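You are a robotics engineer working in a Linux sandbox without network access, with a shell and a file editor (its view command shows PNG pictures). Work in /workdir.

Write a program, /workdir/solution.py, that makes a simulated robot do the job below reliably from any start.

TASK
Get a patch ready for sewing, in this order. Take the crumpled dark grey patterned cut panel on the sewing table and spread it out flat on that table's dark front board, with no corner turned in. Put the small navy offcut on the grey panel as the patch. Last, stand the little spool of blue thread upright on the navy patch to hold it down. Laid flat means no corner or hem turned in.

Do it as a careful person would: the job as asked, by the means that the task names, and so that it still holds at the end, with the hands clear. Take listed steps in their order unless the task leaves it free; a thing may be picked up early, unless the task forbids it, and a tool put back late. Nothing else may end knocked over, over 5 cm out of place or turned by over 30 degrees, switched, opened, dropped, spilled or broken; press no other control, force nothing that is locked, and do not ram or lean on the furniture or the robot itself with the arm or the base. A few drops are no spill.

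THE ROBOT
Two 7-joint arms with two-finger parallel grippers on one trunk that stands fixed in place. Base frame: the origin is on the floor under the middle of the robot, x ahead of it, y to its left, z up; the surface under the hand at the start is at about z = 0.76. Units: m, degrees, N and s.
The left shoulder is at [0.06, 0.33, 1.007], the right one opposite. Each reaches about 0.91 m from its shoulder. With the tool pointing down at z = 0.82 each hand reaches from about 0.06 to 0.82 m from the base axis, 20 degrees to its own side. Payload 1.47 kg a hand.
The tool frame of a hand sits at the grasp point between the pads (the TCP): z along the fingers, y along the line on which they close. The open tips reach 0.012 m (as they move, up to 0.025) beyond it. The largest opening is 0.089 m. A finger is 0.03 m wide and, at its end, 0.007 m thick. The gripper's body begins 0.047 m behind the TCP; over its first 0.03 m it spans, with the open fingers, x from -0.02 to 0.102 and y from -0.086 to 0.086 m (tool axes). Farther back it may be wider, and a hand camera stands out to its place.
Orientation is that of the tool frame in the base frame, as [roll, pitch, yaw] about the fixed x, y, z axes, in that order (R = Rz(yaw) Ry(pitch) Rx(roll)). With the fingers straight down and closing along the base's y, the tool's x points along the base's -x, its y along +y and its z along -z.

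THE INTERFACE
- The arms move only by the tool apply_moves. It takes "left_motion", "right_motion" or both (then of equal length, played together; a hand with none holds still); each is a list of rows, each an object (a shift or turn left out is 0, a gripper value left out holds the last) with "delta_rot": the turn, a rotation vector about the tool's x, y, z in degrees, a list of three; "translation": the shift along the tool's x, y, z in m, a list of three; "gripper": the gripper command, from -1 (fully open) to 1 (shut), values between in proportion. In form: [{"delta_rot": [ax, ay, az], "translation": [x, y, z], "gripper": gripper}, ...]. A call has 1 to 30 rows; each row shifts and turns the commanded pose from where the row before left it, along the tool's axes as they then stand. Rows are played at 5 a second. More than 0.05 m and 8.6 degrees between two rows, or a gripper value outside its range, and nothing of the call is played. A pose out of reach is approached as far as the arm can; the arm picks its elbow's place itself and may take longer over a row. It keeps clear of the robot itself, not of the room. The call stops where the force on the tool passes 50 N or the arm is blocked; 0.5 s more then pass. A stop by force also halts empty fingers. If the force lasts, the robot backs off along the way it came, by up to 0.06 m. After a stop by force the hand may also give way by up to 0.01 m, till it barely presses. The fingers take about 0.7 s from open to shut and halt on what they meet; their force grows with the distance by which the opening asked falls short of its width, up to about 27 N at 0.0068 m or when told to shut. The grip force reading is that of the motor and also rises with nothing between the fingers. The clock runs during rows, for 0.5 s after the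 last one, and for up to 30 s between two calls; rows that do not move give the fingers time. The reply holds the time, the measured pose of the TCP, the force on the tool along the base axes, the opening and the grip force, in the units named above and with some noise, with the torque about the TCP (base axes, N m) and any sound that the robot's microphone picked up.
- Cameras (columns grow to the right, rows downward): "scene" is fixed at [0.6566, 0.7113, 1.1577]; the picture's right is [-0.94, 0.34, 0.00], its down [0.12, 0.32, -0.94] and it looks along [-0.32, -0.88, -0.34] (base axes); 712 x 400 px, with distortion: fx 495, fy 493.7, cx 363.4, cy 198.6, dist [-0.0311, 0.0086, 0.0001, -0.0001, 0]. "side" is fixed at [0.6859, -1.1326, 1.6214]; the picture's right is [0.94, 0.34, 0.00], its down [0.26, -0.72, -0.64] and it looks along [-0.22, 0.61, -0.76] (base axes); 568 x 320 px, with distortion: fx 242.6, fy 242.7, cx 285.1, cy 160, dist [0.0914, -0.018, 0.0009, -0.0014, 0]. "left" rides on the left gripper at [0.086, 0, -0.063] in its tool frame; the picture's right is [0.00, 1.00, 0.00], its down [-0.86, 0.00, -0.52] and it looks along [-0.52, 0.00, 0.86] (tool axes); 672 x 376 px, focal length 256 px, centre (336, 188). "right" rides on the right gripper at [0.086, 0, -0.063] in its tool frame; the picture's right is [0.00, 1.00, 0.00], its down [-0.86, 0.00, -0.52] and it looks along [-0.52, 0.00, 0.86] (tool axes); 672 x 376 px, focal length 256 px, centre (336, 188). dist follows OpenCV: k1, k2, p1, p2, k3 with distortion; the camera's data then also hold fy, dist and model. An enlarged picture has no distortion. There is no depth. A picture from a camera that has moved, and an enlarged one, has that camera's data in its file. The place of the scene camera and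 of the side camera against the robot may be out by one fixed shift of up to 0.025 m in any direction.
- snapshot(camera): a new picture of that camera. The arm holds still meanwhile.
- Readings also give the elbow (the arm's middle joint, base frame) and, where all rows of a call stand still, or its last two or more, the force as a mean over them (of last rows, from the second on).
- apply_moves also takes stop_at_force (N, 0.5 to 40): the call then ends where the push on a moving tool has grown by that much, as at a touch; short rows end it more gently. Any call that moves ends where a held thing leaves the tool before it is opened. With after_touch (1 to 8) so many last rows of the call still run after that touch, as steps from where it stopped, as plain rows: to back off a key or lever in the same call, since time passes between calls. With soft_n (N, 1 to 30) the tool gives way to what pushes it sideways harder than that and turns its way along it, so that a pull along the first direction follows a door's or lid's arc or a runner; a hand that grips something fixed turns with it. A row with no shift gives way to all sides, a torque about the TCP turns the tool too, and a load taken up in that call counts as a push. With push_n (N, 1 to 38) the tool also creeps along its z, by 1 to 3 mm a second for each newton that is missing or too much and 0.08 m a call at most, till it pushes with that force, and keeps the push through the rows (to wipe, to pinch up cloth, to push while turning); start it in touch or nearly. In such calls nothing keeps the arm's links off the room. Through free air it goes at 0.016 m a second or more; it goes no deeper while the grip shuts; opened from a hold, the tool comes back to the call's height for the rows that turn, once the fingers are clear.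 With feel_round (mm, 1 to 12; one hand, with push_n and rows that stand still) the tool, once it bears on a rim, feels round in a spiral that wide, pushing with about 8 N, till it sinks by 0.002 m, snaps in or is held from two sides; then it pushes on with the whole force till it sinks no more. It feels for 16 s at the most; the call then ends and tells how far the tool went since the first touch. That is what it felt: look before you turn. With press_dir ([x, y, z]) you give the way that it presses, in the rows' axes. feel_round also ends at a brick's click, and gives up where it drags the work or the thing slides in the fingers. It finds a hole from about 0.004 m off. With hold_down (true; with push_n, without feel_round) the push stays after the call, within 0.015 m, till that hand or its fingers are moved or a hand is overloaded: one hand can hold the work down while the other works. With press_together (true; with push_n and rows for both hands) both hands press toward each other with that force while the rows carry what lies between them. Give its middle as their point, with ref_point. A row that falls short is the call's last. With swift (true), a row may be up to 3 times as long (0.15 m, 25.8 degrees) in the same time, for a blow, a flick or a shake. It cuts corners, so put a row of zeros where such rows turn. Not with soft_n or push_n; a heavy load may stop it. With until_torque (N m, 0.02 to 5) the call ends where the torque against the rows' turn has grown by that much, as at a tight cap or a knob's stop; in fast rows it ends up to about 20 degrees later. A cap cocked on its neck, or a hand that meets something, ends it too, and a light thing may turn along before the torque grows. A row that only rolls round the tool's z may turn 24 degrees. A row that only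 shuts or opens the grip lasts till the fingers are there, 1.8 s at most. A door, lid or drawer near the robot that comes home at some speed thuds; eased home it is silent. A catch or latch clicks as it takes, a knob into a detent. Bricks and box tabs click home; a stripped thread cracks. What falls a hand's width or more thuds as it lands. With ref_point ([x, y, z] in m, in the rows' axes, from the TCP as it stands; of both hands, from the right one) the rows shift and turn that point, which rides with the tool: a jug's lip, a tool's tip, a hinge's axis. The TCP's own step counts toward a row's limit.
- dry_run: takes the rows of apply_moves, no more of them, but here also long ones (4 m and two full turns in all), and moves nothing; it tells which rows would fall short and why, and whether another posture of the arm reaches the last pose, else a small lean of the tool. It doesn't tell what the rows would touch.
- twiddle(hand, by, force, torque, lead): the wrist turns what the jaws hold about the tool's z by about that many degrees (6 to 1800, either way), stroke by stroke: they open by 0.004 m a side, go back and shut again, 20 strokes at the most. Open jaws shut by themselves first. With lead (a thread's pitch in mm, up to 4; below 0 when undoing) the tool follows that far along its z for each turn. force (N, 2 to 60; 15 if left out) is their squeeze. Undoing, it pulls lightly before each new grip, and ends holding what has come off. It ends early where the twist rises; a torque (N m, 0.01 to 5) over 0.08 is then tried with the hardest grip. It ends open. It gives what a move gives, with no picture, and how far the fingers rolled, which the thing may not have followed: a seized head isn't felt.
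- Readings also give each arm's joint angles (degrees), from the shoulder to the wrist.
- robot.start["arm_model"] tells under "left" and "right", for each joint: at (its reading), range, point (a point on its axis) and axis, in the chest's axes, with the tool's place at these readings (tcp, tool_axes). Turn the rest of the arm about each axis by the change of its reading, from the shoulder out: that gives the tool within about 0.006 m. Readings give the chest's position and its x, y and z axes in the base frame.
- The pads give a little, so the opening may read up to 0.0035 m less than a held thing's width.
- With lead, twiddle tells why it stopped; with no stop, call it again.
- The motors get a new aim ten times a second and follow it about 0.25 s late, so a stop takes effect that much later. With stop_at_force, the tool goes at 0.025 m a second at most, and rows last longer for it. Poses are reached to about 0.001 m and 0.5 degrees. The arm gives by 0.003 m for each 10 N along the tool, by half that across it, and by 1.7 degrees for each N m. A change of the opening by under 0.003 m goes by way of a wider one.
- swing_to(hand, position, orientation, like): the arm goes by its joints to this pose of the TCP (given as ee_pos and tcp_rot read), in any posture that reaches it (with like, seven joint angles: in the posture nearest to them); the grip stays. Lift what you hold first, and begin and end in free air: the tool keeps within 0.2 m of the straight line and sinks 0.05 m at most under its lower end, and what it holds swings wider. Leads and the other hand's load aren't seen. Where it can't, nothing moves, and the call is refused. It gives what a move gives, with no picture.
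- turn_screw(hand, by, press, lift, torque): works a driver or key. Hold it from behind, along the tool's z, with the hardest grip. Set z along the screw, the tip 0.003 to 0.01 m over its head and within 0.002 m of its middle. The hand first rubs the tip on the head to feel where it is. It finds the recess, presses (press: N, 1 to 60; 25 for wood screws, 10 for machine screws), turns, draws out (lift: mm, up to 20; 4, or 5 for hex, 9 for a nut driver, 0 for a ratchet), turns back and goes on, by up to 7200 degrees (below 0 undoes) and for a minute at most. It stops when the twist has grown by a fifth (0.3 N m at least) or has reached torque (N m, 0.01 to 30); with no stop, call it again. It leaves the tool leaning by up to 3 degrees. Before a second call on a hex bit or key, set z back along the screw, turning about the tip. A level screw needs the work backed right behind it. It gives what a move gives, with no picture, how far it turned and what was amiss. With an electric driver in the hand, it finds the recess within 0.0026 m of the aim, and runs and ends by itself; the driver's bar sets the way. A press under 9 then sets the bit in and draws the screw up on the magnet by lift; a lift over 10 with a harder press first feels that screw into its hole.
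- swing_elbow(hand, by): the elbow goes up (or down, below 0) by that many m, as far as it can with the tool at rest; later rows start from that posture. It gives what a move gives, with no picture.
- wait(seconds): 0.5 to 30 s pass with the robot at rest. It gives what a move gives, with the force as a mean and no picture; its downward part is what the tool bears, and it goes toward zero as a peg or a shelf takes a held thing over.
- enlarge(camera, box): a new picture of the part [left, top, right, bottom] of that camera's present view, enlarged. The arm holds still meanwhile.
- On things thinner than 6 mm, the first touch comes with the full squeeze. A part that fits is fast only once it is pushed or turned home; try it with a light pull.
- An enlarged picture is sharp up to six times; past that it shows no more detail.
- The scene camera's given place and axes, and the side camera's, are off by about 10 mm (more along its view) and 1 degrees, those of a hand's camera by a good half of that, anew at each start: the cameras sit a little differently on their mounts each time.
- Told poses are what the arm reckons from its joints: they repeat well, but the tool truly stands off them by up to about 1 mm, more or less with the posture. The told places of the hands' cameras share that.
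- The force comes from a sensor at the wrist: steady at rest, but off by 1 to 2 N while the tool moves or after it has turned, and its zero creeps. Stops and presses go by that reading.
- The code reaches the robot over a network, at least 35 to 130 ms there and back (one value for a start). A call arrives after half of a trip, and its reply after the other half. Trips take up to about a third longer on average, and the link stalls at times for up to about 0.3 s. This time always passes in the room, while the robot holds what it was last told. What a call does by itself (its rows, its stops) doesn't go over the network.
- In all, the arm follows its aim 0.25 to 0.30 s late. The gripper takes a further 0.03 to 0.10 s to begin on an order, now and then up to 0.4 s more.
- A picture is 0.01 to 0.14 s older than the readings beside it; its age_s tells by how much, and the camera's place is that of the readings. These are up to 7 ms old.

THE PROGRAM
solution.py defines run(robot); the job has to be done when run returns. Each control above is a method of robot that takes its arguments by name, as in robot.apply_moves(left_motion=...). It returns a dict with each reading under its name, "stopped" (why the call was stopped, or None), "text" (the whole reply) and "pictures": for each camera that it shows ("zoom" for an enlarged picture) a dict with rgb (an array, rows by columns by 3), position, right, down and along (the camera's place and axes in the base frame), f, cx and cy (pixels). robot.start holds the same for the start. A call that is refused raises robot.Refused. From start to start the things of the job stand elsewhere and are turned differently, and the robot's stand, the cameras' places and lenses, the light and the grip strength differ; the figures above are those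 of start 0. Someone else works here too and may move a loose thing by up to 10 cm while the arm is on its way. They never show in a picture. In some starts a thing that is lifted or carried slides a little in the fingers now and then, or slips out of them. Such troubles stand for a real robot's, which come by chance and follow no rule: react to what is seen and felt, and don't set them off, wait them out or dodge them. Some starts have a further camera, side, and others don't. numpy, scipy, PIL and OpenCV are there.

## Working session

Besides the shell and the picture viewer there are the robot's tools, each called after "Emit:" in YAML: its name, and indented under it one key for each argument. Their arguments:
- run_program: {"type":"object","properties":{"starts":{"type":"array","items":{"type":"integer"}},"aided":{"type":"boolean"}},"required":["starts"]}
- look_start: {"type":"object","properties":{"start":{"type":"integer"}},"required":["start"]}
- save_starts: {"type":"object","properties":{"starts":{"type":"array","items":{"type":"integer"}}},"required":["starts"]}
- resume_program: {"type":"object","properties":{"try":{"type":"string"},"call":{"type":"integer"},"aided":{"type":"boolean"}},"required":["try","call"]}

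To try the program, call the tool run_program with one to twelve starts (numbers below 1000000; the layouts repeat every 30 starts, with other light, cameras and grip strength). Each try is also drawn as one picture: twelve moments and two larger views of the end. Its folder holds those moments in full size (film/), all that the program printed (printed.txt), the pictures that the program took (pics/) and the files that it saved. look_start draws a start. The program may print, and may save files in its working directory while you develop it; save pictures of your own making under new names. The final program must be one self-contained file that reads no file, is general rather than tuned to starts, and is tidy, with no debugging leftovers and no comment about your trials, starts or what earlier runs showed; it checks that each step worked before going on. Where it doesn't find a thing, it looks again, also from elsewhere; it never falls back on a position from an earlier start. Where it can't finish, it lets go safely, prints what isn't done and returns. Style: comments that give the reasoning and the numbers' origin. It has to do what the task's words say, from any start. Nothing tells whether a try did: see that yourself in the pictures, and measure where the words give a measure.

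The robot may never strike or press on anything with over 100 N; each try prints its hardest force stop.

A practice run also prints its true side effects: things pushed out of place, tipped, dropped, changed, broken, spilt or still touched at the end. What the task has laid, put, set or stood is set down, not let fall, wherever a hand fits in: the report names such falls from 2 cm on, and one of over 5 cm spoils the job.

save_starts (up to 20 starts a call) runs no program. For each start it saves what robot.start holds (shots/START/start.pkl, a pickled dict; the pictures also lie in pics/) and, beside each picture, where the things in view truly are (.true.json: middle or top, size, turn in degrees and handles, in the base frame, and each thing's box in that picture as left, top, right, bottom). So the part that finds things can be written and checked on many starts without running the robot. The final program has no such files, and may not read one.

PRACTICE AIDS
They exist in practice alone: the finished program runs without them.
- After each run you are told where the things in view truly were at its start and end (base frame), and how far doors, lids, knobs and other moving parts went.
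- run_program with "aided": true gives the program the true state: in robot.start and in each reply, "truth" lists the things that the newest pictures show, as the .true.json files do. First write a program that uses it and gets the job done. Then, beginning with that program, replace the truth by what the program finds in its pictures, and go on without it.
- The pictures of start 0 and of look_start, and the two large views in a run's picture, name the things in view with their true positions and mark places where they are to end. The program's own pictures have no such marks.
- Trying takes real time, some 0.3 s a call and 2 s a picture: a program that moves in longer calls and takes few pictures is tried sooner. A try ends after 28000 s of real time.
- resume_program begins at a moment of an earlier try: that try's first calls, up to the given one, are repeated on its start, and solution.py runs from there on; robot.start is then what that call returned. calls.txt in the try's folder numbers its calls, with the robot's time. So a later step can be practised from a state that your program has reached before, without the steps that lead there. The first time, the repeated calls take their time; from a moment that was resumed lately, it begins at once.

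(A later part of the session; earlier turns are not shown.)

Emit:
run_program:
  starts: [1,7,29,0,4,13,25,12]
  aided: true

```text
start 1: the program ran to its end; ended at 122 s after 73 calls; force stops 0; side effects: none; picture: runs/013_start1/film.png
truly, at the start (base frame, m): grey cut panel middle [0.632, 0.131, 0.769], its own corners [[0.555, 0.182, 0.76], [0.55, 0.08, 0.76], [0.703, 0.084, 0.76], [0.715, 0.165, 0.761]], 59% lying open; dark front board top [0.405, -0.41, 0.76], turned -90.0 degrees; navy offcut middle [0.43, -0.292, 0.761], its own corners [[0.391, -0.264, 0.76], [0.399, -0.323, 0.761], [0.468, -0.321, 0.76], [0.46, -0.263, 0.767]], 100% lying open; thread spool middle [0.284, -0.229, 0.781], turned 150.0 degrees; thread spool middle [0.324, -0.36, 0.781], turned -90.0 degrees; left needle tension knob middle [0.658, -0.453, 1.031], turned to 90.0 degrees (shut 0.0, open 180.0); middle needle tension knob middle [0.658, -0.475, 0.979], turned to 90.0 degrees (shut 0.0, open 180.0); phone middle [0.655, -0.274, 0.818], turned 90.0 degrees; right needle tension knob middle [0.664, -0.495, 0.936], turned to 90.0 degrees (shut 0.0, open 180.0); oil filler lid middle [0.736, -0.335, 1.058], turned to -0.0 degrees (shut 0.0, open 110.0); looper cover door middle [0.676, -0.396, 0.812], turned to -0.0 degrees (shut 0.0, open 80.0); spreader tension knob middle [0.663, -0.508, 0.889], turned to 90.0 degrees (shut 0.0, open 180.0); folded steel cover middle [0.643, -0.378, 0.764], turned -90.0 degrees; looper tension knob middle [0.654, -0.516, 0.851], turned to 90.0 degrees (shut 0.0, open 180.0); needle bar middle [0.738, -0.202, 0.883], slid to 0.0 (shut 0.0, open 0.018); foot pressure knob middle [0.752, -0.199, 1.074], turned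 to 90.0 degrees (shut 0.0, open 180.0)
truly, at the end (base frame, m): grey cut panel middle [0.392, 0.069, 0.761], its own corners [[0.306, 0.142, 0.76], [0.311, -0.004, 0.762], [0.476, -0.003, 0.763], [0.471, 0.141, 0.761]], 100% lying open; dark front board top [0.405, -0.41, 0.76], turned -90.0 degrees; navy offcut middle [0.392, 0.068, 0.762], its own corners [[0.353, 0.096, 0.764], [0.361, 0.037, 0.764], [0.431, 0.04, 0.762], [0.423, 0.098, 0.765]], 100% lying open; thread spool middle [0.39, 0.066, 0.783], turned 151.0 degrees; phone connector middle [0.603, 0.201, 0.763], turned -89.0 degrees; pair of shorts middle [0.69, -0.014, 0.773], its own corners (two of the hem, then the upper outer ends) [[0.512, 0.099, 0.762], [0.525, -0.155, 0.763], [0.86, -0.078, 0.792], [0.862, 0.074, 0.778]], the middle of its top edge [0.857, -0.004, 0.768], 68% lying open; small printed cut panel middle [0.735, 0.059, 0.767], its own corners [[0.655, 0.129, 0.764], [0.652, 0.006, 0.76], [0.805, 0.014, 0.761], [0.808, 0.136, 0.774]], 64% lying open; large thread cone middle [0.737, 0.302, 1.004], turned -90.0 degrees; charging cable middle [0.759, 0.197, 0.796]; red cut panel middle [0.671, 0.396, 0.77], its own corners [[0.588, 0.44, 0.76], [0.602, 0.272, 0.76], [0.739, 0.361, 0.796], [0.751, 0.495, 0.76]], 54% lying open; foot pressure knob middle [0.752, -0.199, 1.074], turned to 90.0 degrees (shut 0.0, open 180.0); phone middle [0.655, -0.274, 0.818], turned 90.0 degrees
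truly, parts that move: left needle tension knob turns from 0 (shut) to 180 (open) degrees: 90 at the start, 90 to 90 on the way, 90 at the end; middle needle tension knob turns from 0 (shut) to 180 (open) degrees: 90 at the start, 90 to 90 on the way, 90 at the end; right needle tension knob turns from 0 (shut) to 180 (open) degrees: 90 at the start, 90 to 90 on the way, 90 at the end; oil filler lid turns from 0 (shut) to 110 (open) degrees: -0 at the start, -0 to -0 on the way, -0 at the end; looper cover door turns from 0 (shut) to 80 (open) degrees: -0 at the start, -0 to -0 on the way, -0 at the end; spreader tension knob turns from 0 (shut) to 180 (open) degrees: 90 at the start, 90 to 90 on the way, 90 at the end; looper tension knob turns from 0 (shut) to 180 (open) degrees: 90 at the start, 90 to 90 on the way, 90 at the end; needle bar slides from 0 (shut) to 18 (open) mm: 0 at the start, 0 to 0 on the way, 0 at the end
Done: the panel lies flat on the board, the patch on it, and the spool stands on the patch.

start 7: the program ran to its end; ended at 121 s after 73 calls; force stops 0; side effects: none; picture: runs/013_start7/film.png
truly, at the start (base frame, m): grey cut panel middle [0.632, 0.131, 0.769], its own corners [[0.555, 0.182, 0.76], [0.55, 0.08, 0.76], [0.703, 0.084, 0.76], [0.715, 0.165, 0.761]], 59% lying open; dark front board top [0.405, -0.41, 0.76], turned -90.0 degrees; navy offcut middle [0.43, -0.292, 0.761], its own corners [[0.391, -0.264, 0.76], [0.399, -0.323, 0.761], [0.468, -0.321, 0.76], [0.46, -0.263, 0.767]], 100% lying open; thread spool middle [0.279, -0.098, 0.781], turned 59.0 degrees; left needle tension knob middle [0.658, -0.453, 1.031], turned to 90.0 degrees (shut 0.0, open 180.0); middle needle tension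 knob middle [0.658, -0.475, 0.979], turned to 90.0 degrees (shut 0.0, open 180.0); right needle tension knob middle [0.664, -0.495, 0.936], turned to 90.0 degrees (shut 0.0, open 180.0); spreader tension knob middle [0.663, -0.508, 0.889], turned to 90.0 degrees (shut 0.0, open 180.0); looper tension knob middle [0.654, -0.515, 0.851], turned to 90.0 degrees (shut 0.0, open 180.0); oil filler lid middle [0.736, -0.335, 1.058], turned to -0.0 degrees (shut 0.0, open 110.0); looper cover door middle [0.676, -0.396, 0.812], turned to -0.0 degrees (shut 0.0, open 80.0); phone middle [0.655, -0.274, 0.818], turned 90.0 degrees; folded steel cover middle [0.643, -0.378, 0.764], turned -90.0 degrees; phone connector middle [0.603, 0.201, 0.763], turned -90.0 degrees; thread spool middle [0.355, -0.202, 0.781], turned -90.0 degrees; handwheel middle [0.756, -0.593, 0.975], turned to 0.0 degrees (shut 0.0, open 360.0)
truly, at the end (base frame, m): grey cut panel middle [0.389, 0.069, 0.761], its own corners [[0.297, 0.134, 0.76], [0.314, -0.01, 0.763], [0.478, 0.004, 0.763], [0.461, 0.148, 0.76]], 100% lying open; dark front board top [0.405, -0.41, 0.76], turned -90.0 degrees; navy offcut middle [0.387, 0.07, 0.762], its own corners [[0.348, 0.098, 0.762], [0.356, 0.039, 0.766], [0.426, 0.042, 0.762], [0.418, 0.1, 0.765]], 100% lying open; thread spool middle [0.385, 0.068, 0.783], turned 59.0 degrees; phone connector middle [0.603, 0.201, 0.763], turned -89.0 degrees; thread spool middle [0.355, -0.202, 0.781], turned -90.0 degrees; pair of shorts middle [0.69, -0.014, 0.773], its own corners (two of the hem, then the upper outer ends) [[0.512, 0.099, 0.762], [0.526, -0.155, 0.763], [0.86, -0.078, 0.792], [0.862, 0.074, 0.778]], the middle of its top edge [0.857, -0.004,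 0.768], 68% lying open; small printed cut panel middle [0.735, 0.059, 0.767], its own corners [[0.655, 0.129, 0.763], [0.652, 0.006, 0.76], [0.805, 0.014, 0.761], [0.808, 0.136, 0.774]], 64% lying open; large thread cone middle [0.737, 0.302, 1.004], turned -90.0 degrees; charging cable middle [0.759, 0.197, 0.796]; red cut panel middle [0.671, 0.396, 0.77], its own corners [[0.587, 0.44, 0.76], [0.602, 0.272, 0.76], [0.739, 0.362, 0.796], [0.751, 0.495, 0.76]], 54% lying open; needle bar middle [0.738, -0.202, 0.883], slid to 0.0 (shut 0.0, open 0.018); narrow printed cut panel middle [0.781, -0.041, 0.77], its own corners [[0.703, 0.032, 0.769], [0.73, -0.112, 0.785], [0.855, -0.088, 0.791], [0.832, 0.018, 0.783]], 57% lying open; foot pressure knob middle [0.752, -0.199, 1.074], turned to 90.0 degrees (shut 0.0, open 180.0); presser foot middle [0.747, -0.201, 0.853], slid to -0.0 (shut 0.0, open 0.008); phone middle [0.655, -0.274, 0.818], turned 90.0 degrees
truly, parts that move: left needle tension knob turns from 0 (shut) to 180 (open) degrees: 90 at the start, 90 to 90 on the way, 90 at the end; middle needle tension knob turns from 0 (shut) to 180 (open) degrees: 90 at the start, 90 to 90 on the way, 90 at the end; right needle tension knob turns from 0 (shut) to 180 (open) degrees: 90 at the start, 90 to 90 on the way, 90 at the end; spreader tension knob turns from 0 (shut) to 180 (open) degrees: 90 at the start, 90 to 90 on the way, 90 at the end; looper tension knob turns from 0 (shut) to 180 (open) degrees: 90 at the start, 90 to 90 on the way, 90 at the end; oil filler lid turns from 0 (shut) to 110 (open) degrees: -0 at the start, -0 to -0 on the way, -0 at the end; looper cover door turns from 0 (shut) to 80 (open) degrees: -0 at the start, -0 to -0 on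 the way, -0 at the end; handwheel turns from 0 (shut) to 360 (open) degrees: 0 at the start, 0 to 0 on the way, 0 at the end
Done: the panel lies flat on the board, the patch on it, and the spool stands on the patch.

start 29: the program ran to its end; ended at 173 s after 113 calls; force stops 0; side effects: none; picture: runs/013_start29/film.png
truly, at the start (base frame, m): grey cut panel middle [0.632, 0.181, 0.769], its own corners [[0.555, 0.232, 0.76], [0.55, 0.13, 0.76], [0.703, 0.134, 0.76], [0.715, 0.215, 0.761]], 59% lying open; dark front board top [0.405, -0.36, 0.76], turned -90.0 degrees; navy offcut middle [0.43, -0.242, 0.761], its own corners [[0.391, -0.214, 0.76], [0.399, -0.273, 0.761], [0.468, -0.271, 0.76], [0.46, -0.213, 0.767]], 100% lying open; thread spool middle [0.275, -0.271, 0.781], turned -150.0 degrees; left needle tension knob middle [0.658, -0.403, 1.031], turned to 90.0 degrees (shut 0.0, open 180.0); phone connector middle [0.603, 0.251, 0.763], turned -90.0 degrees; middle needle tension knob middle [0.658, -0.425, 0.979], turned to 90.0 degrees (shut 0.0, open 180.0); oil filler lid middle [0.736, -0.285, 1.058], turned to -0.0 degrees (shut 0.0, open 110.0); pair of shorts middle [0.69, 0.036, 0.773], its own corners (two of the hem, then the upper outer ends) [[0.513, 0.15, 0.762], [0.526, -0.105, 0.763], [0.86, -0.028, 0.792], [0.862, 0.124, 0.778]], the middle of its top edge [0.857, 0.046, 0.768], 67% lying open; phone middle [0.655, -0.224, 0.818], turned 90.0 degrees; right needle tension knob middle [0.664, -0.445, 0.936], turned to 90.0 degrees (shut 0.0, open 180.0); small printed cut panel middle [0.735, 0.107, 0.768], its own corners [[0.666, 0.161, 0.791], [0.652, 0.056, 0.76], [0.805, 0.064, 0.761], [0.806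, 0.187, 0.773]], 60% lying open; large thread cone middle [0.737, 0.352, 1.004], turned -90.0 degrees; thread spool middle [0.355, -0.48, 0.781], turned -90.0 degrees; spreader tension knob middle [0.663, -0.458, 0.889], turned to 90.0 degrees (shut 0.0, open 180.0); needle bar middle [0.738, -0.152, 0.883], slid to 0.0 (shut 0.0, open 0.018)
truly, at the end (base frame, m): grey cut panel middle [0.422, 0.201, 0.765], its own corners [[0.332, 0.233, 0.76], [0.36, 0.197, 0.768], [0.465, 0.156, 0.782], [0.497, 0.237, 0.76]], 46% lying open; dark front board top [0.405, -0.36, 0.76], turned -90.0 degrees; navy offcut middle [0.422, 0.184, 0.763], its own corners [[0.383, 0.196, 0.762], [0.394, 0.198, 0.763], [0.462, 0.185, 0.763], [0.452, 0.195, 0.762]], 49% lying open; thread spool middle [0.417, 0.201, 0.784], turned -153.0 degrees; thread spool middle [0.355, -0.48, 0.781], turned -90.0 degrees; left needle tension knob middle [0.658, -0.403, 1.031], turned to 90.0 degrees (shut 0.0, open 180.0); middle needle tension knob middle [0.658, -0.425, 0.979], turned to 90.0 degrees (shut 0.0, open 180.0); right needle tension knob middle [0.664, -0.445, 0.936], turned to 90.0 degrees (shut 0.0, open 180.0); spreader tension knob middle [0.663, -0.458, 0.889], turned to 90.0 degrees (shut 0.0, open 180.0); looper tension knob middle [0.654, -0.466, 0.851], turned to 90.0 degrees (shut 0.0, open 180.0); phone middle [0.655, -0.224, 0.818], turned 90.0 degrees; looper cover door middle [0.676, -0.346, 0.812], turned to -0.0 degrees (shut 0.0, open 80.0); folded steel cover middle [0.643, -0.328, 0.764], turned -90.0 degrees; oil filler lid middle [0.736, -0.285, 1.058], turned to -0.0 degrees (shut 0.0, open 110.0); large thread cone middle [0.737, 0.352, 1.004], turned -90.0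 degrees; phone connector middle [0.603, 0.251, 0.763], turned -89.0 degrees
truly, parts that move: left needle tension knob turns from 0 (shut) to 180 (open) degrees: 90 at the start, 90 to 90 on the way, 90 at the end; middle needle tension knob turns from 0 (shut) to 180 (open) degrees: 90 at the start, 90 to 90 on the way, 90 at the end; oil filler lid turns from 0 (shut) to 110 (open) degrees: -0 at the start, -0 to -0 on the way, -0 at the end; right needle tension knob turns from 0 (shut) to 180 (open) degrees: 90 at the start, 90 to 90 on the way, 90 at the end; spreader tension knob turns from 0 (shut) to 180 (open) degrees: 90 at the start, 90 to 90 on the way, 90 at the end; needle bar slides from 0 (shut) to 18 (open) mm: 0 at the start, 0 to 0 on the way, 0 at the end; looper tension knob turns from 0 (shut) to 180 (open) degrees: 90 at the start, 90 to 90 on the way, 90 at the end; looper cover door turns from 0 (shut) to 80 (open) degrees: -0 at the start, -0 to -0 on the way, -0 at the end
Done: the panel lies flat on the board, the patch on it, and the spool stands on the patch.

start 0: the program ran to its end; ended at 122 s after 74 calls; force stops 0; side effects: none; picture: runs/013_start0/film.png
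truly, at the start (base frame, m): grey cut panel middle [0.582, 0.131, 0.769], its own corners [[0.505, 0.182, 0.76], [0.5, 0.08, 0.76], [0.653, 0.084, 0.76], [0.665, 0.165, 0.761]], 59% lying open; dark front board top [0.355, -0.41, 0.76], turned -90.0 degrees; navy offcut middle [0.38, -0.292, 0.761], its own corners [[0.341, -0.264, 0.76], [0.349, -0.323, 0.761], [0.418, -0.321, 0.76], [0.41, -0.263, 0.767]], 100% lying open; thread spool middle [0.334, -0.098, 0.781], turned -67.0 degrees; left needle tension knob middle [0.608, -0.453, 1.031], turned to 90.0 degrees (shut 0.0, open 180.0); pair of shorts middle [0.64, -0.014, 0.773], its own corners (two of the hem, then the upper outer ends) [[0.463, 0.1, 0.762], [0.475, -0.155, 0.763], [0.81, -0.078, 0.792], [0.812, 0.074, 0.778]], the middle of its top edge [0.807, -0.004, 0.768], 67% lying open; phone connector middle [0.553, 0.201, 0.763], turned -90.0 degrees; oil filler lid middle [0.686, -0.335, 1.058], turned to -0.0 degrees (shut 0.0, open 110.0); middle needle tension knob middle [0.608, -0.475, 0.979], turned to 90.0 degrees (shut 0.0, open 180.0); small printed cut panel middle [0.685, 0.057, 0.768], its own corners [[0.616, 0.111, 0.791], [0.602, 0.006, 0.76], [0.755, 0.014, 0.761], [0.756, 0.137, 0.773]], 60% lying open; foot pressure knob middle [0.702, -0.199, 1.074], turned to 90.0 degrees (shut 0.0, open 180.0); phone middle [0.605, -0.274, 0.818], turned 90.0 degrees; large thread cone middle [0.687, 0.302, 1.004], turned -90.0 degrees; needle bar middle [0.688, -0.202, 0.883], slid to 0.0 (shut 0.0, open 0.018); right needle tension knob middle [0.614, -0.495, 0.936], turned to 90.0 degrees (shut 0.0, open 180.0); thread spool middle [0.305, -0.46, 0.781], turned -90.0 degrees
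truly, at the end (base frame, m): grey cut panel middle [0.336, 0.072, 0.761], its own corners [[0.244, 0.137, 0.76], [0.26, -0.007, 0.763], [0.425, 0.006, 0.763], [0.41, 0.149, 0.76]], 100% lying open; dark front board top [0.355, -0.41, 0.76], turned -90.0 degrees; navy offcut middle [0.336, 0.073, 0.762], its own corners [[0.297, 0.101, 0.764], [0.305, 0.043, 0.765], [0.374, 0.045, 0.763], [0.367, 0.103, 0.765]], 100% lying open; thread spool middle [0.337, 0.074, 0.783], turned -69.0 degrees; phone connector middle [0.553, 0.201, 0.763], turned -89.0 degrees; pair of shorts middle [0.64, -0.014, 0.773], its own corners (two of the hem, then the upper outer ends) [[0.461, 0.099, 0.762], [0.475, -0.155, 0.763], [0.81, -0.078, 0.792], [0.812, 0.074, 0.778]], the middle of its top edge [0.807, -0.004, 0.768], 68% lying open; large thread cone middle [0.687, 0.302, 1.004], turned -90.0 degrees; red cut panel middle [0.621, 0.396, 0.77], its own corners [[0.538, 0.44, 0.76], [0.552, 0.272, 0.76], [0.689, 0.362, 0.796], [0.701, 0.495, 0.76]], 54% lying open; small printed cut panel middle [0.685, 0.059, 0.767], its own corners [[0.605, 0.129, 0.763], [0.602, 0.006, 0.76], [0.755, 0.014, 0.761], [0.758, 0.136, 0.774]], 64% lying open; charging cable middle [0.709, 0.197, 0.796]; foot pressure knob middle [0.702, -0.199, 1.074], turned to 90.0 degrees (shut 0.0, open 180.0); mottled offcut middle [0.704, 0.312, 0.772], its own corners [[0.639, 0.345, 0.76], [0.637, 0.276, 0.766], [0.757, 0.276, 0.795], [0.759, 0.372, 0.762]], 54% lying open
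truly, parts that move: left needle tension knob turns from 0 (shut) to 180 (open) degrees: 90 at the start, 90 to 90 on the way, 90 at the end; oil filler lid turns from 0 (shut) to 110 (open) degrees: -0 at the start, -0 to -0 on the way, -0 at the end; middle needle tension knob turns from 0 (shut) to 180 (open) degrees: 90 at the start, 90 to 90 on the way, 90 at the end; foot pressure knob turns from 0 (shut) to 180 (open) degrees: 90 at the start, 90 to 90 on the way, 90 at the end; needle bar slides from 0 (shut) to 18 (open) mm: 0 at the start, 0 to 0 on the way, 0 at the end; right needle tension knob turns from 0 (shut) to 180 (open) degrees: 90 at the start, 90 to 90 on the way, 90 at the end; looper cover door turns from 0 (shut) to 80 (open) degrees: -0 at the start, -0 to -0 on the way, -0 at the end; spreader tension knob turns from 0 (shut) to 180 (open) degrees: 90 at the start, 90 to 90 on the way, 90 at the end
Done: the panel lies flat on the board, the patch on it, and the spool stands on the patch.

start 4: the program ran to its end; ended at 124 s after 74 calls; force stops 0; side effects: none; picture: runs/013_start4/film.png
truly, at the start (base frame, m): grey cut panel middle [0.582, 0.281, 0.769], its own corners [[0.505, 0.332, 0.76], [0.5, 0.23, 0.76], [0.653, 0.234, 0.76], [0.665, 0.315, 0.761]], 59% lying open; dark front board top [0.355, -0.26, 0.76], turned -90.0 degrees; navy offcut middle [0.38, -0.142, 0.761], its own corners [[0.341, -0.114, 0.76], [0.349, -0.173, 0.761], [0.418, -0.171, 0.76], [0.41, -0.113, 0.767]], 100% lying open; thread spool middle [0.492, -0.312, 0.781], turned 175.0 degrees; left needle tension knob middle [0.608, -0.303, 1.031], turned to 90.0 degrees (shut 0.0, open 180.0); middle needle tension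 knob middle [0.608, -0.325, 0.979], turned to 90.0 degrees (shut 0.0, open 180.0); right needle tension knob middle [0.614, -0.345, 0.936], turned to 90.0 degrees (shut 0.0, open 180.0); spreader tension knob middle [0.613, -0.358, 0.889], turned to 90.0 degrees (shut 0.0, open 180.0); oil filler lid middle [0.686, -0.185, 1.058], turned to -0.0 degrees (shut 0.0, open 110.0); phone middle [0.605, -0.124, 0.818], turned 90.0 degrees; looper cover door middle [0.626, -0.246, 0.812], turned to -0.0 degrees (shut 0.0, open 80.0); looper tension knob middle [0.604, -0.365, 0.851], turned to 90.0 degrees (shut 0.0, open 180.0); folded steel cover middle [0.593, -0.228, 0.764], turned -90.0 degrees; thread spool middle [0.305, -0.381, 0.781], turned -90.0 degrees; needle bar middle [0.688, -0.052, 0.883], slid to 0.0 (shut 0.0, open 0.018); foot pressure knob middle [0.702, -0.049, 1.074], turned to 90.0 degrees (shut 0.0, open 180.0)
truly, at the end (base frame, m): grey cut panel middle [0.338, 0.216, 0.761], its own corners [[0.243, 0.277, 0.76], [0.266, 0.133, 0.763], [0.43, 0.155, 0.763], [0.406, 0.297, 0.76]], 100% lying open; dark front board top [0.355, -0.26, 0.76], turned -90.0 degrees; navy offcut middle [0.341, 0.219, 0.762], its own corners [[0.298, 0.238, 0.762], [0.317, 0.182, 0.765], [0.383, 0.201, 0.763], [0.365, 0.255, 0.764]], 100% lying open; thread spool middle [0.343, 0.219, 0.783], turned 175.0 degrees; phone connector middle [0.553, 0.351, 0.763], turned -89.0 degrees; pair of shorts middle [0.64, 0.136, 0.773], its own corners (two of the hem, then the upper outer ends) [[0.46, 0.248, 0.762], [0.476, -0.005, 0.763], [0.81, 0.072, 0.792], [0.812, 0.224, 0.778]], the middle of its top edge [0.807, 0.146, 0.768], 68% lying open; large thread cone middle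 [0.687, 0.452, 1.004], turned -90.0 degrees; red cut panel middle [0.621, 0.546, 0.77], its own corners [[0.538, 0.59, 0.76], [0.552, 0.422, 0.76], [0.689, 0.512, 0.796], [0.701, 0.645, 0.76]], 54% lying open; small printed cut panel middle [0.685, 0.209, 0.767], its own corners [[0.605, 0.279, 0.763], [0.602, 0.156, 0.76], [0.755, 0.164, 0.761], [0.758, 0.286, 0.774]], 64% lying open; charging cable middle [0.709, 0.347, 0.796]; needle bar middle [0.688, -0.052, 0.883], slid to 0.0 (shut 0.0, open 0.018); narrow printed cut panel middle [0.731, 0.109, 0.77], its own corners [[0.653, 0.182, 0.769], [0.681, 0.038, 0.785], [0.805, 0.061, 0.791], [0.782, 0.167, 0.783]], 57% lying open; foot pressure knob middle [0.702, -0.049, 1.074], turned to 90.0 degrees (shut 0.0, open 180.0); presser foot middle [0.697, -0.052, 0.853], slid to -0.0 (shut 0.0, open 0.008); phone middle [0.605, -0.124, 0.818], turned 90.0 degrees; mottled offcut middle [0.704, 0.462, 0.772], its own corners [[0.639, 0.495, 0.76], [0.637, 0.426, 0.766], [0.757, 0.426, 0.795], [0.759, 0.522, 0.762]], 54% lying open
truly, parts that move: left needle tension knob turns from 0 (shut) to 180 (open) degrees: 90 at the start, 90 to 90 on the way, 90 at the end; middle needle tension knob turns from 0 (shut) to 180 (open) degrees: 90 at the start, 90 to 90 on the way, 90 at the end; right needle tension knob turns from 0 (shut) to 180 (open) degrees: 90 at the start, 90 to 90 on the way, 90 at the end; spreader tension knob turns from 0 (shut) to 180 (open) degrees: 90 at the start, 90 to 90 on the way, 90 at the end; oil filler lid turns from 0 (shut) to 110 (open) degrees: -0 at the start, -0 to -0 on the way, -0 at the end; looper cover door turns from 0 (shut) to 80 (open) degrees: -0 at the start, -0 to -0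 on the way, -0 at the end; looper tension knob turns from 0 (shut) to 180 (open) degrees: 90 at the start, 90 to 90 on the way, 90 at the end; needle bar slides from 0 (shut) to 18 (open) mm: 0 at the start, 0 to 0 on the way, 0 at the end
Done: the panel lies flat on the board, the patch on it, and the spool stands on the patch.

start 13: the program ran to its end; ended at 118 s after 75 calls; force stops 0; side effects: none; picture: runs/013_start13/film.png
truly, at the start (base frame, m): grey cut panel middle [0.632, 0.181, 0.769], its own corners [[0.555, 0.232, 0.76], [0.55, 0.13, 0.76], [0.703, 0.134, 0.76], [0.715, 0.215, 0.761]], 59% lying open; dark front board top [0.405, -0.36, 0.76], turned -90.0 degrees; navy offcut middle [0.43, -0.242, 0.761], its own corners [[0.391, -0.214, 0.76], [0.399, -0.273, 0.761], [0.468, -0.271, 0.76], [0.46, -0.213, 0.767]], 100% lying open; thread spool middle [0.484, -0.375, 0.781], turned 67.0 degrees; thread spool middle [0.355, -0.342, 0.781], turned -90.0 degrees; left needle tension knob middle [0.658, -0.403, 1.031], turned to 90.0 degrees (shut 0.0, open 180.0); middle needle tension knob middle [0.658, -0.425, 0.979], turned to 90.0 degrees (shut 0.0, open 180.0); oil filler lid middle [0.736, -0.285, 1.058], turned to -0.0 degrees (shut 0.0, open 110.0); right needle tension knob middle [0.664, -0.445, 0.936], turned to 90.0 degrees (shut 0.0, open 180.0); phone middle [0.655, -0.224, 0.818], turned 90.0 degrees; spreader tension knob middle [0.663, -0.458, 0.889], turned to 90.0 degrees (shut 0.0, open 180.0); looper cover door middle [0.676, -0.346, 0.812], turned to -0.0 degrees (shut 0.0, open 80.0); needle bar middle [0.738, -0.152, 0.883], slid to 0.0 (shut 0.0, open 0.018); looper tension knob middle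 [0.654, -0.466, 0.851], turned to 90.0 degrees (shut 0.0, open 180.0); folded steel cover middle [0.643, -0.328, 0.764], turned -90.0 degrees; presser foot middle [0.747, -0.152, 0.853], slid to -0.0 (shut 0.0, open 0.008)
truly, at the end (base frame, m): grey cut panel middle [0.394, 0.124, 0.761], its own corners [[0.3, 0.184, 0.76], [0.322, 0.041, 0.762], [0.486, 0.064, 0.763], [0.463, 0.206, 0.76]], 100% lying open; dark front board top [0.405, -0.36, 0.76], turned -90.0 degrees; navy offcut middle [0.395, 0.125, 0.762], its own corners [[0.356, 0.152, 0.763], [0.364, 0.094, 0.764], [0.434, 0.098, 0.762], [0.426, 0.156, 0.765]], 100% lying open; thread spool middle [0.396, 0.127, 0.783], turned 68.0 degrees; phone connector middle [0.603, 0.251, 0.763], turned -89.0 degrees; pair of shorts middle [0.69, 0.036, 0.773], its own corners (two of the hem, then the upper outer ends) [[0.512, 0.149, 0.762], [0.526, -0.105, 0.763], [0.86, -0.028, 0.792], [0.862, 0.124, 0.778]], the middle of its top edge [0.857, 0.046, 0.768], 68% lying open; small printed cut panel middle [0.735, 0.109, 0.767], its own corners [[0.655, 0.179, 0.763], [0.652, 0.056, 0.76], [0.805, 0.064, 0.761], [0.809, 0.186, 0.774]], 64% lying open; large thread cone middle [0.737, 0.352, 1.004], turned -90.0 degrees; charging cable middle [0.759, 0.247, 0.796]; red cut panel middle [0.671, 0.446, 0.77], its own corners [[0.588, 0.49, 0.76], [0.602, 0.322, 0.76], [0.739, 0.411, 0.796], [0.751, 0.545, 0.76]], 54% lying open; narrow printed cut panel middle [0.781, 0.009, 0.77], its own corners [[0.703, 0.082, 0.769], [0.73, -0.062, 0.785], [0.855, -0.039, 0.791], [0.832, 0.067, 0.783]], 57% lying open; phone middle [0.655, -0.224, 0.818], turned 90.0 degrees
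truly, parts that move: left needle tension knob turns from 0 (shut) to 180 (open) degrees: 90 at the start, 90 to 90 on the way, 90 at the end; middle needle tension knob turns from 0 (shut) to 180 (open) degrees: 90 at the start, 90 to 90 on the way, 90 at the end; oil filler lid turns from 0 (shut) to 110 (open) degrees: -0 at the start, -0 to -0 on the way, -0 at the end; right needle tension knob turns from 0 (shut) to 180 (open) degrees: 90 at the start, 90 to 90 on the way, 90 at the end; spreader tension knob turns from 0 (shut) to 180 (open) degrees: 90 at the start, 90 to 90 on the way, 90 at the end; looper cover door turns from 0 (shut) to 80 (open) degrees: -0 at the start, -0 to -0 on the way, -0 at the end; needle bar slides from 0 (shut) to 18 (open) mm: 0 at the start, 0 to 0 on the way, 0 at the end; looper tension knob turns from 0 (shut) to 180 (open) degrees: 90 at the start, 90 to 90 on the way, 90 at the end
Done: the panel lies flat on the board, the patch on it, and the spool stands on the patch.

start 25: the program ran to its end; ended at 135 s after 82 calls; force stops 0; side effects: none; picture: runs/013_start25/film.png
truly, at the start (base frame, m): grey cut panel middle [0.582, 0.131, 0.769], its own corners [[0.505, 0.182, 0.76], [0.5, 0.08, 0.76], [0.653, 0.084, 0.76], [0.665, 0.165, 0.761]], 59% lying open; dark front board top [0.355, -0.41, 0.76], turned -90.0 degrees; navy offcut middle [0.38, -0.292, 0.761], its own corners [[0.341, -0.264, 0.76], [0.349, -0.323, 0.761], [0.418, -0.321, 0.76], [0.41, -0.263, 0.767]], 100% lying open; thread spool middle [0.456, -0.409, 0.781], turned -80.0 degrees; left needle tension knob middle [0.608, -0.453, 1.031], turned to 90.0 degrees (shut 0.0, open 180.0); middle needle tension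 knob middle [0.608, -0.475, 0.979], turned to 90.0 degrees (shut 0.0, open 180.0); thread spool middle [0.407, -0.36, 0.781], turned -90.0 degrees; right needle tension knob middle [0.614, -0.495, 0.936], turned to 90.0 degrees (shut 0.0, open 180.0); spreader tension knob middle [0.613, -0.508, 0.889], turned to 90.0 degrees (shut 0.0, open 180.0); oil filler lid middle [0.686, -0.335, 1.058], turned to -0.0 degrees (shut 0.0, open 110.0); looper tension knob middle [0.604, -0.515, 0.851], turned to 90.0 degrees (shut 0.0, open 180.0); phone middle [0.605, -0.274, 0.818], turned 90.0 degrees; looper cover door middle [0.626, -0.396, 0.812], turned to -0.0 degrees (shut 0.0, open 80.0); phone connector middle [0.553, 0.201, 0.763], turned -90.0 degrees; large thread cone middle [0.687, 0.302, 1.004], turned -90.0 degrees; folded steel cover middle [0.593, -0.378, 0.764], turned -90.0 degrees
truly, at the end (base frame, m): grey cut panel middle [0.347, 0.072, 0.761], its own corners [[0.248, 0.126, 0.76], [0.282, -0.016, 0.762], [0.444, 0.019, 0.763], [0.41, 0.159, 0.76]], 100% lying open; dark front board top [0.355, -0.41, 0.76], turned -90.0 degrees; navy offcut middle [0.35, 0.074, 0.762], its own corners [[0.311, 0.102, 0.762], [0.319, 0.044, 0.766], [0.388, 0.046, 0.763], [0.381, 0.104, 0.765]], 100% lying open; thread spool middle [0.351, 0.073, 0.783], turned -83.0 degrees; phone connector middle [0.553, 0.201, 0.763], turned -89.0 degrees; pair of shorts middle [0.64, -0.014, 0.773], its own corners (two of the hem, then the upper outer ends) [[0.461, 0.099, 0.762], [0.476, -0.155, 0.763], [0.81, -0.078, 0.792], [0.812, 0.074, 0.778]], the middle of its top edge [0.807, -0.004, 0.768], 68% lying open; large thread cone middle [0.687, 0.302, 1.004], turned -90.0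 degrees; small printed cut panel middle [0.685, 0.059, 0.767], its own corners [[0.605, 0.129, 0.763], [0.602, 0.006, 0.76], [0.755, 0.014, 0.761], [0.758, 0.136, 0.774]], 64% lying open; red cut panel middle [0.621, 0.396, 0.77], its own corners [[0.537, 0.44, 0.76], [0.552, 0.272, 0.76], [0.689, 0.362, 0.796], [0.701, 0.495, 0.76]], 54% lying open; charging cable middle [0.709, 0.197, 0.796]; needle bar middle [0.688, -0.202, 0.883], slid to 0.0 (shut 0.0, open 0.018); narrow printed cut panel middle [0.731, -0.041, 0.77], its own corners [[0.653, 0.032, 0.769], [0.68, -0.112, 0.785], [0.805, -0.088, 0.791], [0.782, 0.018, 0.783]], 57% lying open; foot pressure knob middle [0.702, -0.199, 1.074], turned to 90.0 degrees (shut 0.0, open 180.0); presser foot middle [0.697, -0.201, 0.853], slid to -0.0 (shut 0.0, open 0.008); phone middle [0.605, -0.274, 0.818], turned 90.0 degrees; mottled offcut middle [0.704, 0.312, 0.772], its own corners [[0.639, 0.345, 0.76], [0.637, 0.276, 0.766], [0.757, 0.276, 0.795], [0.759, 0.372, 0.762]], 54% lying open
truly, parts that move: left needle tension knob turns from 0 (shut) to 180 (open) degrees: 90 at the start, 90 to 90 on the way, 90 at the end; middle needle tension knob turns from 0 (shut) to 180 (open) degrees: 90 at the start, 90 to 90 on the way, 90 at the end; right needle tension knob turns from 0 (shut) to 180 (open) degrees: 90 at the start, 90 to 90 on the way, 90 at the end; spreader tension knob turns from 0 (shut) to 180 (open) degrees: 90 at the start, 90 to 90 on the way, 90 at the end; oil filler lid turns from 0 (shut) to 110 (open) degrees: -0 at the start, -0 to -0 on the way, -0 at the end; looper tension knob turns from 0 (shut) to 180 (open) degrees: 90 at the start, 90 to 90 on the way, 90 at the end; looper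 cover door turns from 0 (shut) to 80 (open) degrees: -0 at the start, -0 to -0 on the way, -0 at the end; foot pressure knob turns from 0 (shut) to 180 (open) degrees: 90 at the start, 90 to 90 on the way, 90 at the end
Done: the panel lies flat on the board, the patch on it, and the spool stands on the patch.

start 12: the program ran to its end; ended at 203 s after 120 calls; force stops 0; side effects: none; picture: runs/013_start12/film.png
truly, at the start (base frame, m): grey cut panel middle [0.632, 0.181, 0.769], its own corners [[0.555, 0.232, 0.76], [0.55, 0.13, 0.76], [0.703, 0.134, 0.76], [0.715, 0.215, 0.761]], 59% lying open; dark front board top [0.405, -0.36, 0.76], turned -90.0 degrees; navy offcut middle [0.43, -0.242, 0.761], its own corners [[0.391, -0.214, 0.76], [0.399, -0.273, 0.761], [0.468, -0.271, 0.76], [0.46, -0.213, 0.767]], 100% lying open; thread spool middle [0.295, -0.014, 0.781], turned 95.0 degrees; thread spool middle [0.355, -0.16, 0.781], turned -90.0 degrees; left needle tension knob middle [0.658, -0.403, 1.031], turned to 90.0 degrees (shut 0.0, open 180.0); oil filler lid middle [0.736, -0.285, 1.058], turned to -0.0 degrees (shut 0.0, open 110.0); phone middle [0.655, -0.224, 0.818], turned 90.0 degrees; phone connector middle [0.603, 0.251, 0.763], turned -90.0 degrees; foot pressure knob middle [0.752, -0.149, 1.074], turned to 90.0 degrees (shut 0.0, open 180.0); middle needle tension knob middle [0.658, -0.425, 0.979], turned to 90.0 degrees (shut 0.0, open 180.0); needle bar middle [0.738, -0.152, 0.883], slid to 0.0 (shut 0.0, open 0.018); large thread cone middle [0.737, 0.352, 1.004], turned -90.0 degrees; right needle tension knob middle [0.664, -0.445, 0.936], turned to 90.0 degrees (shut 0.0, open 180.0); looper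 cover door middle [0.676, -0.346, 0.812], turned to -0.0 degrees (shut 0.0, open 80.0); presser foot middle [0.747, -0.152, 0.853], slid to -0.0 (shut 0.0, open 0.008)
truly, at the end (base frame, m): grey cut panel middle [0.37, 0.116, 0.761], its own corners [[0.289, 0.195, 0.76], [0.284, 0.048, 0.762], [0.449, 0.04, 0.763], [0.453, 0.184, 0.761]], 100% lying open; dark front board top [0.405, -0.36, 0.76], turned -90.0 degrees; navy offcut middle [0.368, 0.121, 0.768], its own corners [[0.328, 0.127, 0.762], [0.334, 0.119, 0.769], [0.399, 0.098, 0.763], [0.388, 0.135, 0.763]], 45% lying open; thread spool middle [0.295, -0.014, 0.781], turned 95.0 degrees; phone connector middle [0.603, 0.251, 0.763], turned -89.0 degrees; thread spool middle [0.355, -0.16, 0.781], turned -90.0 degrees; pair of shorts middle [0.69, 0.036, 0.773], its own corners (two of the hem, then the upper outer ends) [[0.512, 0.149, 0.762], [0.526, -0.105, 0.763], [0.86, -0.028, 0.792], [0.862, 0.124, 0.778]], the middle of its top edge [0.857, 0.046, 0.768], 68% lying open; small printed cut panel middle [0.735, 0.109, 0.767], its own corners [[0.655, 0.179, 0.763], [0.652, 0.056, 0.76], [0.805, 0.064, 0.761], [0.808, 0.186, 0.774]], 64% lying open; large thread cone middle [0.737, 0.352, 1.004], turned -90.0 degrees; red cut panel middle [0.671, 0.446, 0.77], its own corners [[0.588, 0.49, 0.76], [0.602, 0.322, 0.76], [0.739, 0.411, 0.796], [0.751, 0.545, 0.76]], 54% lying open; charging cable middle [0.759, 0.247, 0.796]; needle bar middle [0.738, -0.152, 0.883], slid to 0.0 (shut 0.0, open 0.018); phone middle [0.655, -0.224, 0.818], turned 90.0 degrees; presser foot middle [0.747, -0.152, 0.853], slid to -0.0 (shut 0.0, open 0.008)
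truly, parts that move: left needle tension knob turns from 0 (shut) to 180 (open) degrees: 90 at the start, 90 to 90 on the way, 90 at the end; oil filler lid turns from 0 (shut) to 110 (open) degrees: -0 at the start, -0 to -0 on the way, -0 at the end; foot pressure knob turns from 0 (shut) to 180 (open) degrees: 90 at the start, 90 to 90 on the way, 90 at the end; middle needle tension knob turns from 0 (shut) to 180 (open) degrees: 90 at the start, 90 to 90 on the way, 90 at the end; needle bar slides from 0 (shut) to 18 (open) mm: 0 at the start, 0 to 0 on the way, 0 at the end; right needle tension knob turns from 0 (shut) to 180 (open) degrees: 90 at the start, 90 to 90 on the way, 90 at the end; looper cover door turns from 0 (shut) to 80 (open) degrees: -0 at the start, -0 to -0 on the way, -0 at the end; presser foot slides from 0 (shut) to 8 (open) mm: -0 at the start, -0 to -0 on the way, -0 at the end
Not done: laying the navy patch, standing the blue spool (the offcut would not lie flat on the panel).
```

```bash
cd /workdir && cat > dev/lg.sh <<'E'
#!/bin/bash
# lg.sh run_start from to : compact log
awk -v a=$2 -v b=$3 '/^[0-9]+ /{n=$1} n>=a && n<=b' /workdir/runs/$1/log.txt | sed -E 's/ J [-0-9 ]+/ /; s/\[(-?180\.0|-?179\.[0-9]), -?[0-9.]+, /[/; s/grey cut panel/P/; s/navy offcut/N/; s/thread spool/S/; s/0\.([0-9])/.\1/g; s/, /,/g' | cut -c1-${4:-230}
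E
chmod +x dev/lg.sh; dev/lg.sh 013_start29 46 100 | grep -v "'S'"
```

```text
46 snapshot left
   SEE panel [.389 .121] share 1.016 gaps [.4 1.1 1.6 .9]
47 72.3 l [.3393,.4374,1.0198] [-138.8] F -.4 gap .0887 .0 
48 74.1 r [.4304,-.2424,.8598] [-177.9] F .0 gap .0887 .0 
49 snapshot right
   SEE offcut [ .43  -.243] share .968 gaps [2.8 .4 .3 1. ]
50 75.8 r [.4306,-.2423,.8306] [-178.0] F .2 gap .0315 .1 
51 77.2 r [.4301,-.2426,.7969] [-178.0] F .0 gap .0315 .0 
52 78.6 r [.4309,-.2426,.7865] [-178.0] F 1.0 gap .0315 .1 {'stop_at_force': 2.5} stopped in row 4 (right hand): touch
      TRUE ['N',[.431,-.242,.761],[[.392,-.214,.76],[.399,-.273,.761],[.469,-.271,.76],[.46,-.213,.767]],1.0,.767]
53 81.2 r [.4306,-.2423,.7862] [-178.0] F 3.0 gap .0021 27.8 {'push_n': 4.0} 
      TRUE ['N',[.431,-.242,.764],[[.393,-.229,.76],[.4,-.26,.762],[.468,-.257,.76],[.461,-.225,.762]],.57,.775]
54 82.2 r [.4302,-.2425,.7892] [-178.0] F .0 gap .0021 27.6 
      TRUE ['N',[.43,-.243,.765],[[.392,-.23,.76],[.399,-.26,.76],[.467,-.257,.76],[.46,-.225,.76]],.57,.778]
55 83.4 r [.4302,-.2427,.8127] [-177.9] F .1 gap .0021 27.9 
      TRUE ['N',[.43,-.243,.786],[[.392,-.239,.774],[.399,-.252,.773],[.467,-.25,.773],[.46,-.231,.774]],.29,.802]
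56 86.8 r [.3883,.1215,.8119] [-177.9] F .2 gap .0021 27.6 
      TRUE ['N',[.389,.121,.785],[[.351,.126,.773],[.357,.112,.773],[.425,.114,.772],[.419,.132,.773]],.27,.801]
57 87.8 r [.3885,.1212,.7965] [-177.9] F .1 gap .0021 27.6 
      TRUE ['N',[.389,.121,.771],[[.35,.129,.761],[.357,.11,.761],[.426,.112,.761],[.419,.134,.761]],.38,.786]
58 89.2 r [.389,.122,.7869] [-177.9] F 1.2 gap .0021 27.6 {'stop_at_force': 2.5} stopped in row 4 (right hand): touch
      TRUE ['P',[.389,.122,.761],[[.299,.19,.76],[.312,.044,.763],[.477,.054,.763],[.464,.197,.76]],1.0,.766]
      TRUE ['N',[.389,.122,.765],[[.351,.134,.762],[.359,.105,.765],[.427,.108,.763],[.42,.138,.764]],.54,.776]
59 93.5 r [.3887,.1215,.786] [-177.9] F 4.2 gap .0395 .1 {'push_n': 4.0} 
      TRUE ['P',[.389,.121,.761],[[.298,.189,.76],[.312,.043,.763],[.477,.055,.763],[.464,.198,.76]],1.0,.765]
      TRUE ['N',[.389,.122,.762],[[.35,.149,.766],[.358,.09,.763],[.428,.095,.761],[.419,.154,.764]],1.0,.766]
60 95.2 r [.3889,.1215,.8584] [-177.9] F .0 gap .0395 .1 
      TRUE ['P',[.389,.121,.761],[[.298,.189,.76],[.312,.043,.763],[.477,.055,.763],[.463,.198,.76]],1.0,.765]
      TRUE ['N',[.389,.122,.762],[[.35,.149,.766],[.358,.091,.763],[.428,.095,.762],[.419,.153,.766]],1.0,.766]
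61 96.5 r [.418,.1211,.95] [179.8] F -.1 gap .0887 .1 
62 snapshot right
   SEE offcut [.389 .122] share 1.042 gaps [3.  1.7 1.8 1. ]; panel [.389 .121] share 1.015 gaps [1.1 .9 1.9 .7]
63 99.8 r [.2754,-.2721,.8597] [-179.9] F -.2 gap .0887 .1 
64 snapshot right
   SEE red_spool [ .3571 -.4816] None fit .93; spool [ .2756 -.2711] None fit .91
65 101.7 r [.2758,-.2722,.8359] [-179.9] F -.1 gap .0521 .1 
66 104.3 r [.2762,-.2709,.792] [-179.9] F .1 gap .0521 .0 {'stop_at_force': 5} 
67 snapshot right
68 106.0 r [.2762,-.2709,.7921] [-179.9] F .2 gap .0272 27.4 
69 107.2 r [.2756,-.271,.8048] [-179.9] F -.2 gap .0272 27.6 
70 11.8 r [.391,.1215,.804] [-179.9] F .3 gap .0272 28.2 
      TRUE ['P',[.407,.165,.763],[[.333,.248,.76],[.336,.107,.762],[.466,.075,.762],[.496,.218,.76]],.9,.778]
      TRUE ['N',[.406,.163,.763],[[.374,.197,.766],[.371,.147,.77],[.437,.128,.765],[.442,.186,.766]],1.0,.77]
71 111.8 r [.3914,.1217,.8038] [-179.9] F .8 gap .0272 27.8 {'stop_at_force': 2.5} stopped in row 2 (right hand): touch
      TRUE ['P',[.407,.166,.763],[[.334,.25,.76],[.336,.107,.763],[.465,.076,.762],[.497,.218,.76]],.9,.779]
      TRUE ['N',[.406,.164,.763],[[.374,.199,.766],[.37,.147,.77],[.437,.128,.765],[.443,.186,.766]],1.0,.77]
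72 112.8 r [.3911,.1216,.8037] [-179.8] F .9 gap .0272 27.9 {'stop_at_force': 2.5} stopped in row 2 (right hand): touch
      TRUE ['P',[.407,.167,.763],[[.335,.252,.76],[.336,.11,.763],[.465,.076,.762],[.497,.219,.76]],.9,.779]
      TRUE ['N',[.406,.165,.763],[[.375,.2,.766],[.37,.148,.77],[.436,.129,.765],[.443,.187,.766]],1.0,.77]
73 113.8 r [.391,.1213,.8032] [-179.9] F .4 gap .0272 27.9 {'stop_at_force': 2.5} stopped in row 2 (right hand): touch
      TRUE ['P',[.407,.168,.763],[[.336,.254,.76],[.335,.114,.762],[.464,.076,.762],[.498,.218,.76]],.89,.779]
      TRUE ['N',[.406,.166,.763],[[.376,.202,.766],[.37,.149,.771],[.436,.13,.764],[.443,.188,.766]],1.0,.771]
74 115.4 r [.391,.1214,.8031] [-179.8] F .1 gap .0524 .1 
      TRUE ['P',[.407,.169,.764],[[.336,.255,.76],[.331,.121,.761],[.46,.078,.762],[.498,.218,.76]],.88,.781]
      TRUE ['N',[.406,.166,.763],[[.376,.202,.766],[.371,.153,.771],[.436,.13,.766],[.443,.188,.766]],1.0,.771]
75 116.8 r [.3909,.1209,.8604] [-179.9] F .2 gap .0524 .0 
      TRUE ['P',[.407,.168,.763],[[.337,.255,.76],[.332,.117,.761],[.463,.077,.762],[.498,.218,.76]],.89,.783]
      TRUE ['N',[.406,.166,.763],[[.376,.202,.766],[.37,.149,.771],[.436,.13,.766],[.443,.187,.766]],1.0,.771]
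76 118.2 r [.4207,.1215,.9502] [18.0] F -.1 gap .0887 .0 
77 snapshot right
   SEE offcut [.406 .166] share 1.017 gaps [1.1 2.5 1.7 2.5]; panel [.409 .173] share .878 gaps [12.5  2.   .4  1. ]; spool [.3804 .12  ] None fit .95
78 12.2 r [.3809,.12,.8597] [179.9] F -.1 gap .0887 .0 
79 snapshot right
   SEE spool [.382  .1204] None fit .91
80 122.7 r [.382,.1205,.835] [179.9] F .1 gap .0521 .0 
81 125.3 r [.3823,.1205,.7919] [179.9] F .3 gap .0521 .0 {'stop_at_force': 5} 
      TRUE ['P',[.406,.168,.763],[[.337,.255,.76],[.333,.114,.761],[.464,.077,.762],[.498,.218,.76]],.9,.78]
      TRUE ['N',[.406,.166,.763],[[.375,.202,.766],[.369,.147,.768],[.436,.13,.764],[.443,.188,.766]],1.0,.768]
82 snapshot right
83 127.0 r [.3823,.1206,.7921] [179.9] F .2 gap .0268 28.0 
      TRUE ['P',[.405,.164,.763],[[.331,.246,.76],[.337,.105,.763],[.464,.077,.762],[.494,.219,.76]],.9,.782]
      TRUE ['N',[.405,.162,.763],[[.373,.196,.766],[.368,.138,.766],[.436,.13,.771],[.441,.186,.766]],1.0,.771]
84 128.2 r [.382,.12,.805] [179.9] F -.4 gap .0268 27.6 
      TRUE ['P',[.403,.162,.767],[[.328,.242,.76],[.336,.109,.76],[.456,.077,.761],[.492,.217,.76]],.86,.795]
      TRUE ['N',[.403,.16,.766],[[.37,.193,.766],[.368,.14,.779],[.436,.132,.78],[.439,.183,.765]],.98,.78]
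85 129.4 r [.4059,.1663,.8042] [179.9] F -.6 gap .0268 28.3 
      TRUE ['P',[.417,.186,.768],[[.334,.249,.76],[.359,.154,.763],[.452,.115,.761],[.5,.237,.76]],.65,.797]
      TRUE ['N',[.418,.18,.765],[[.381,.204,.767],[.394,.192,.763],[.456,.163,.776],[.45,.2,.766]],.7,.776]
86 13.8 r [.4072,.1662,.7944] [179.9] F .8 gap .0268 27.8 {'stop_at_force': 2.5} stopped in row 4 (right hand): touch
      TRUE ['P',[.418,.192,.766],[[.336,.255,.76],[.362,.15,.761],[.452,.131,.76],[.501,.241,.76]],.64,.792]
      TRUE ['N',[.419,.188,.763],[[.383,.212,.769],[.389,.198,.764],[.457,.184,.767],[.452,.204,.767]],.7,.769]
87 132.4 r [.4064,.1664,.7943] [179.9] F .3 gap .0517 .1 
      TRUE ['P',[.418,.192,.767],[[.337,.257,.76],[.357,.156,.76],[.45,.13,.761],[.502,.241,.76]],.65,.797]
      TRUE ['N',[.418,.188,.764],[[.383,.213,.766],[.388,.198,.765],[.456,.184,.771],[.452,.205,.765]],.7,.771]
88 134.0 r [.4067,.1662,.8602] [179.9] F .2 gap .0517 .1 
      TRUE ['P',[.418,.193,.767],[[.337,.257,.76],[.357,.156,.76],[.45,.13,.761],[.502,.241,.76]],.65,.797]
89 135.4 r [.4365,.1672,.9504] [179.9] F -.2 gap .0887 .0 
90 snapshot right
   SEE offcut [.418 .2  ] share .305 gaps [3.7 1.4 1.5 2.7]; panel [.422 .202] share .636 gaps [13.3  5.2  .6  1.1]; spool [.4059 .158 ] None fit .94
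91 137.5 r [.4048,.157,.8595] [-179.7] F .2 gap .0887 .1 
92 snapshot right
   SEE offcut [.417 .2  ] share .322 gaps [1.5 1.3 1.4 2.4]; spool [.4065 .1587] None fit .75
93 139.7 r [.4067,.1588,.8344] [179.8] F .3 gap .0517 .0 
94 142.3 r [.4071,.1592,.7925] [179.8] F .1 gap .0517 .0 {'stop_at_force': 5} 
      TRUE ['P',[.418,.193,.767],[[.337,.257,.76],[.357,.156,.76],[.45,.129,.761],[.502,.241,.76]],.65,.797]
      TRUE ['N',[.418,.188,.764],[[.383,.212,.766],[.388,.198,.765],[.456,.184,.771],[.452,.205,.765]],.69,.771]
95 snapshot right
96 143.9 r [.4071,.1593,.7929] [179.8] F .2 gap .0272 27.8 
      TRUE ['P',[.417,.188,.766],[[.335,.252,.76],[.355,.151,.761],[.452,.124,.761],[.5,.238,.76]],.65,.795]
      TRUE ['N',[.417,.184,.763],[[.381,.208,.766],[.386,.193,.763],[.455,.182,.768],[.45,.201,.764]],.68,.769]
97 145.2 r [.4065,.1592,.8042] [179.8] F -.3 gap .0272 27.9 
      TRUE ['P',[.417,.187,.768],[[.335,.252,.76],[.358,.152,.76],[.449,.12,.761],[.5,.239,.76]],.66,.801]
      TRUE ['N',[.417,.182,.766],[[.381,.207,.764],[.387,.187,.777],[.455,.169,.78],[.451,.201,.765]],.7,.78]
98 146.3 r [.4177,.1997,.8052] [179.8] F -.2 gap .0268 28.2 
      TRUE ['P',[.424,.206,.77],[[.336,.25,.76],[.368,.186,.77],[.468,.154,.767],[.501,.242,.76]],.49,.801]
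      TRUE ['N',[.423,.195,.764],[[.384,.209,.761],[.397,.214,.762],[.464,.193,.761],[.453,.204,.762]],.53,.774]
99 147.8 r [.4187,.2005,.7948] [179.8] F .1 gap .0268 27.5 {'stop_at_force': 2.5} stopped in row 5 (right hand): touch
      TRUE ['P',[.423,.199,.766],[[.332,.232,.76],[.372,.175,.772],[.47,.161,.785],[.497,.237,.76]],.45,.788]
      TRUE ['N',[.422,.184,.763],[[.383,.196,.762],[.394,.198,.763],[.463,.185,.762],[.452,.195,.762]],.48,.77]
100 154.2 r [.4187,.2006,.7949] [179.8] F -.2 gap .0517 .1 
      TRUE ['P',[.422,.201,.765],[[.332,.233,.76],[.36,.195,.769],[.465,.156,.783],[.497,.237,.76]],.46,.786]
      TRUE ['N',[.422,.184,.763],[[.383,.196,.762],[.394,.198,.763],[.462,.185,.763],[.452,.195,.762]],.49,.772]
```

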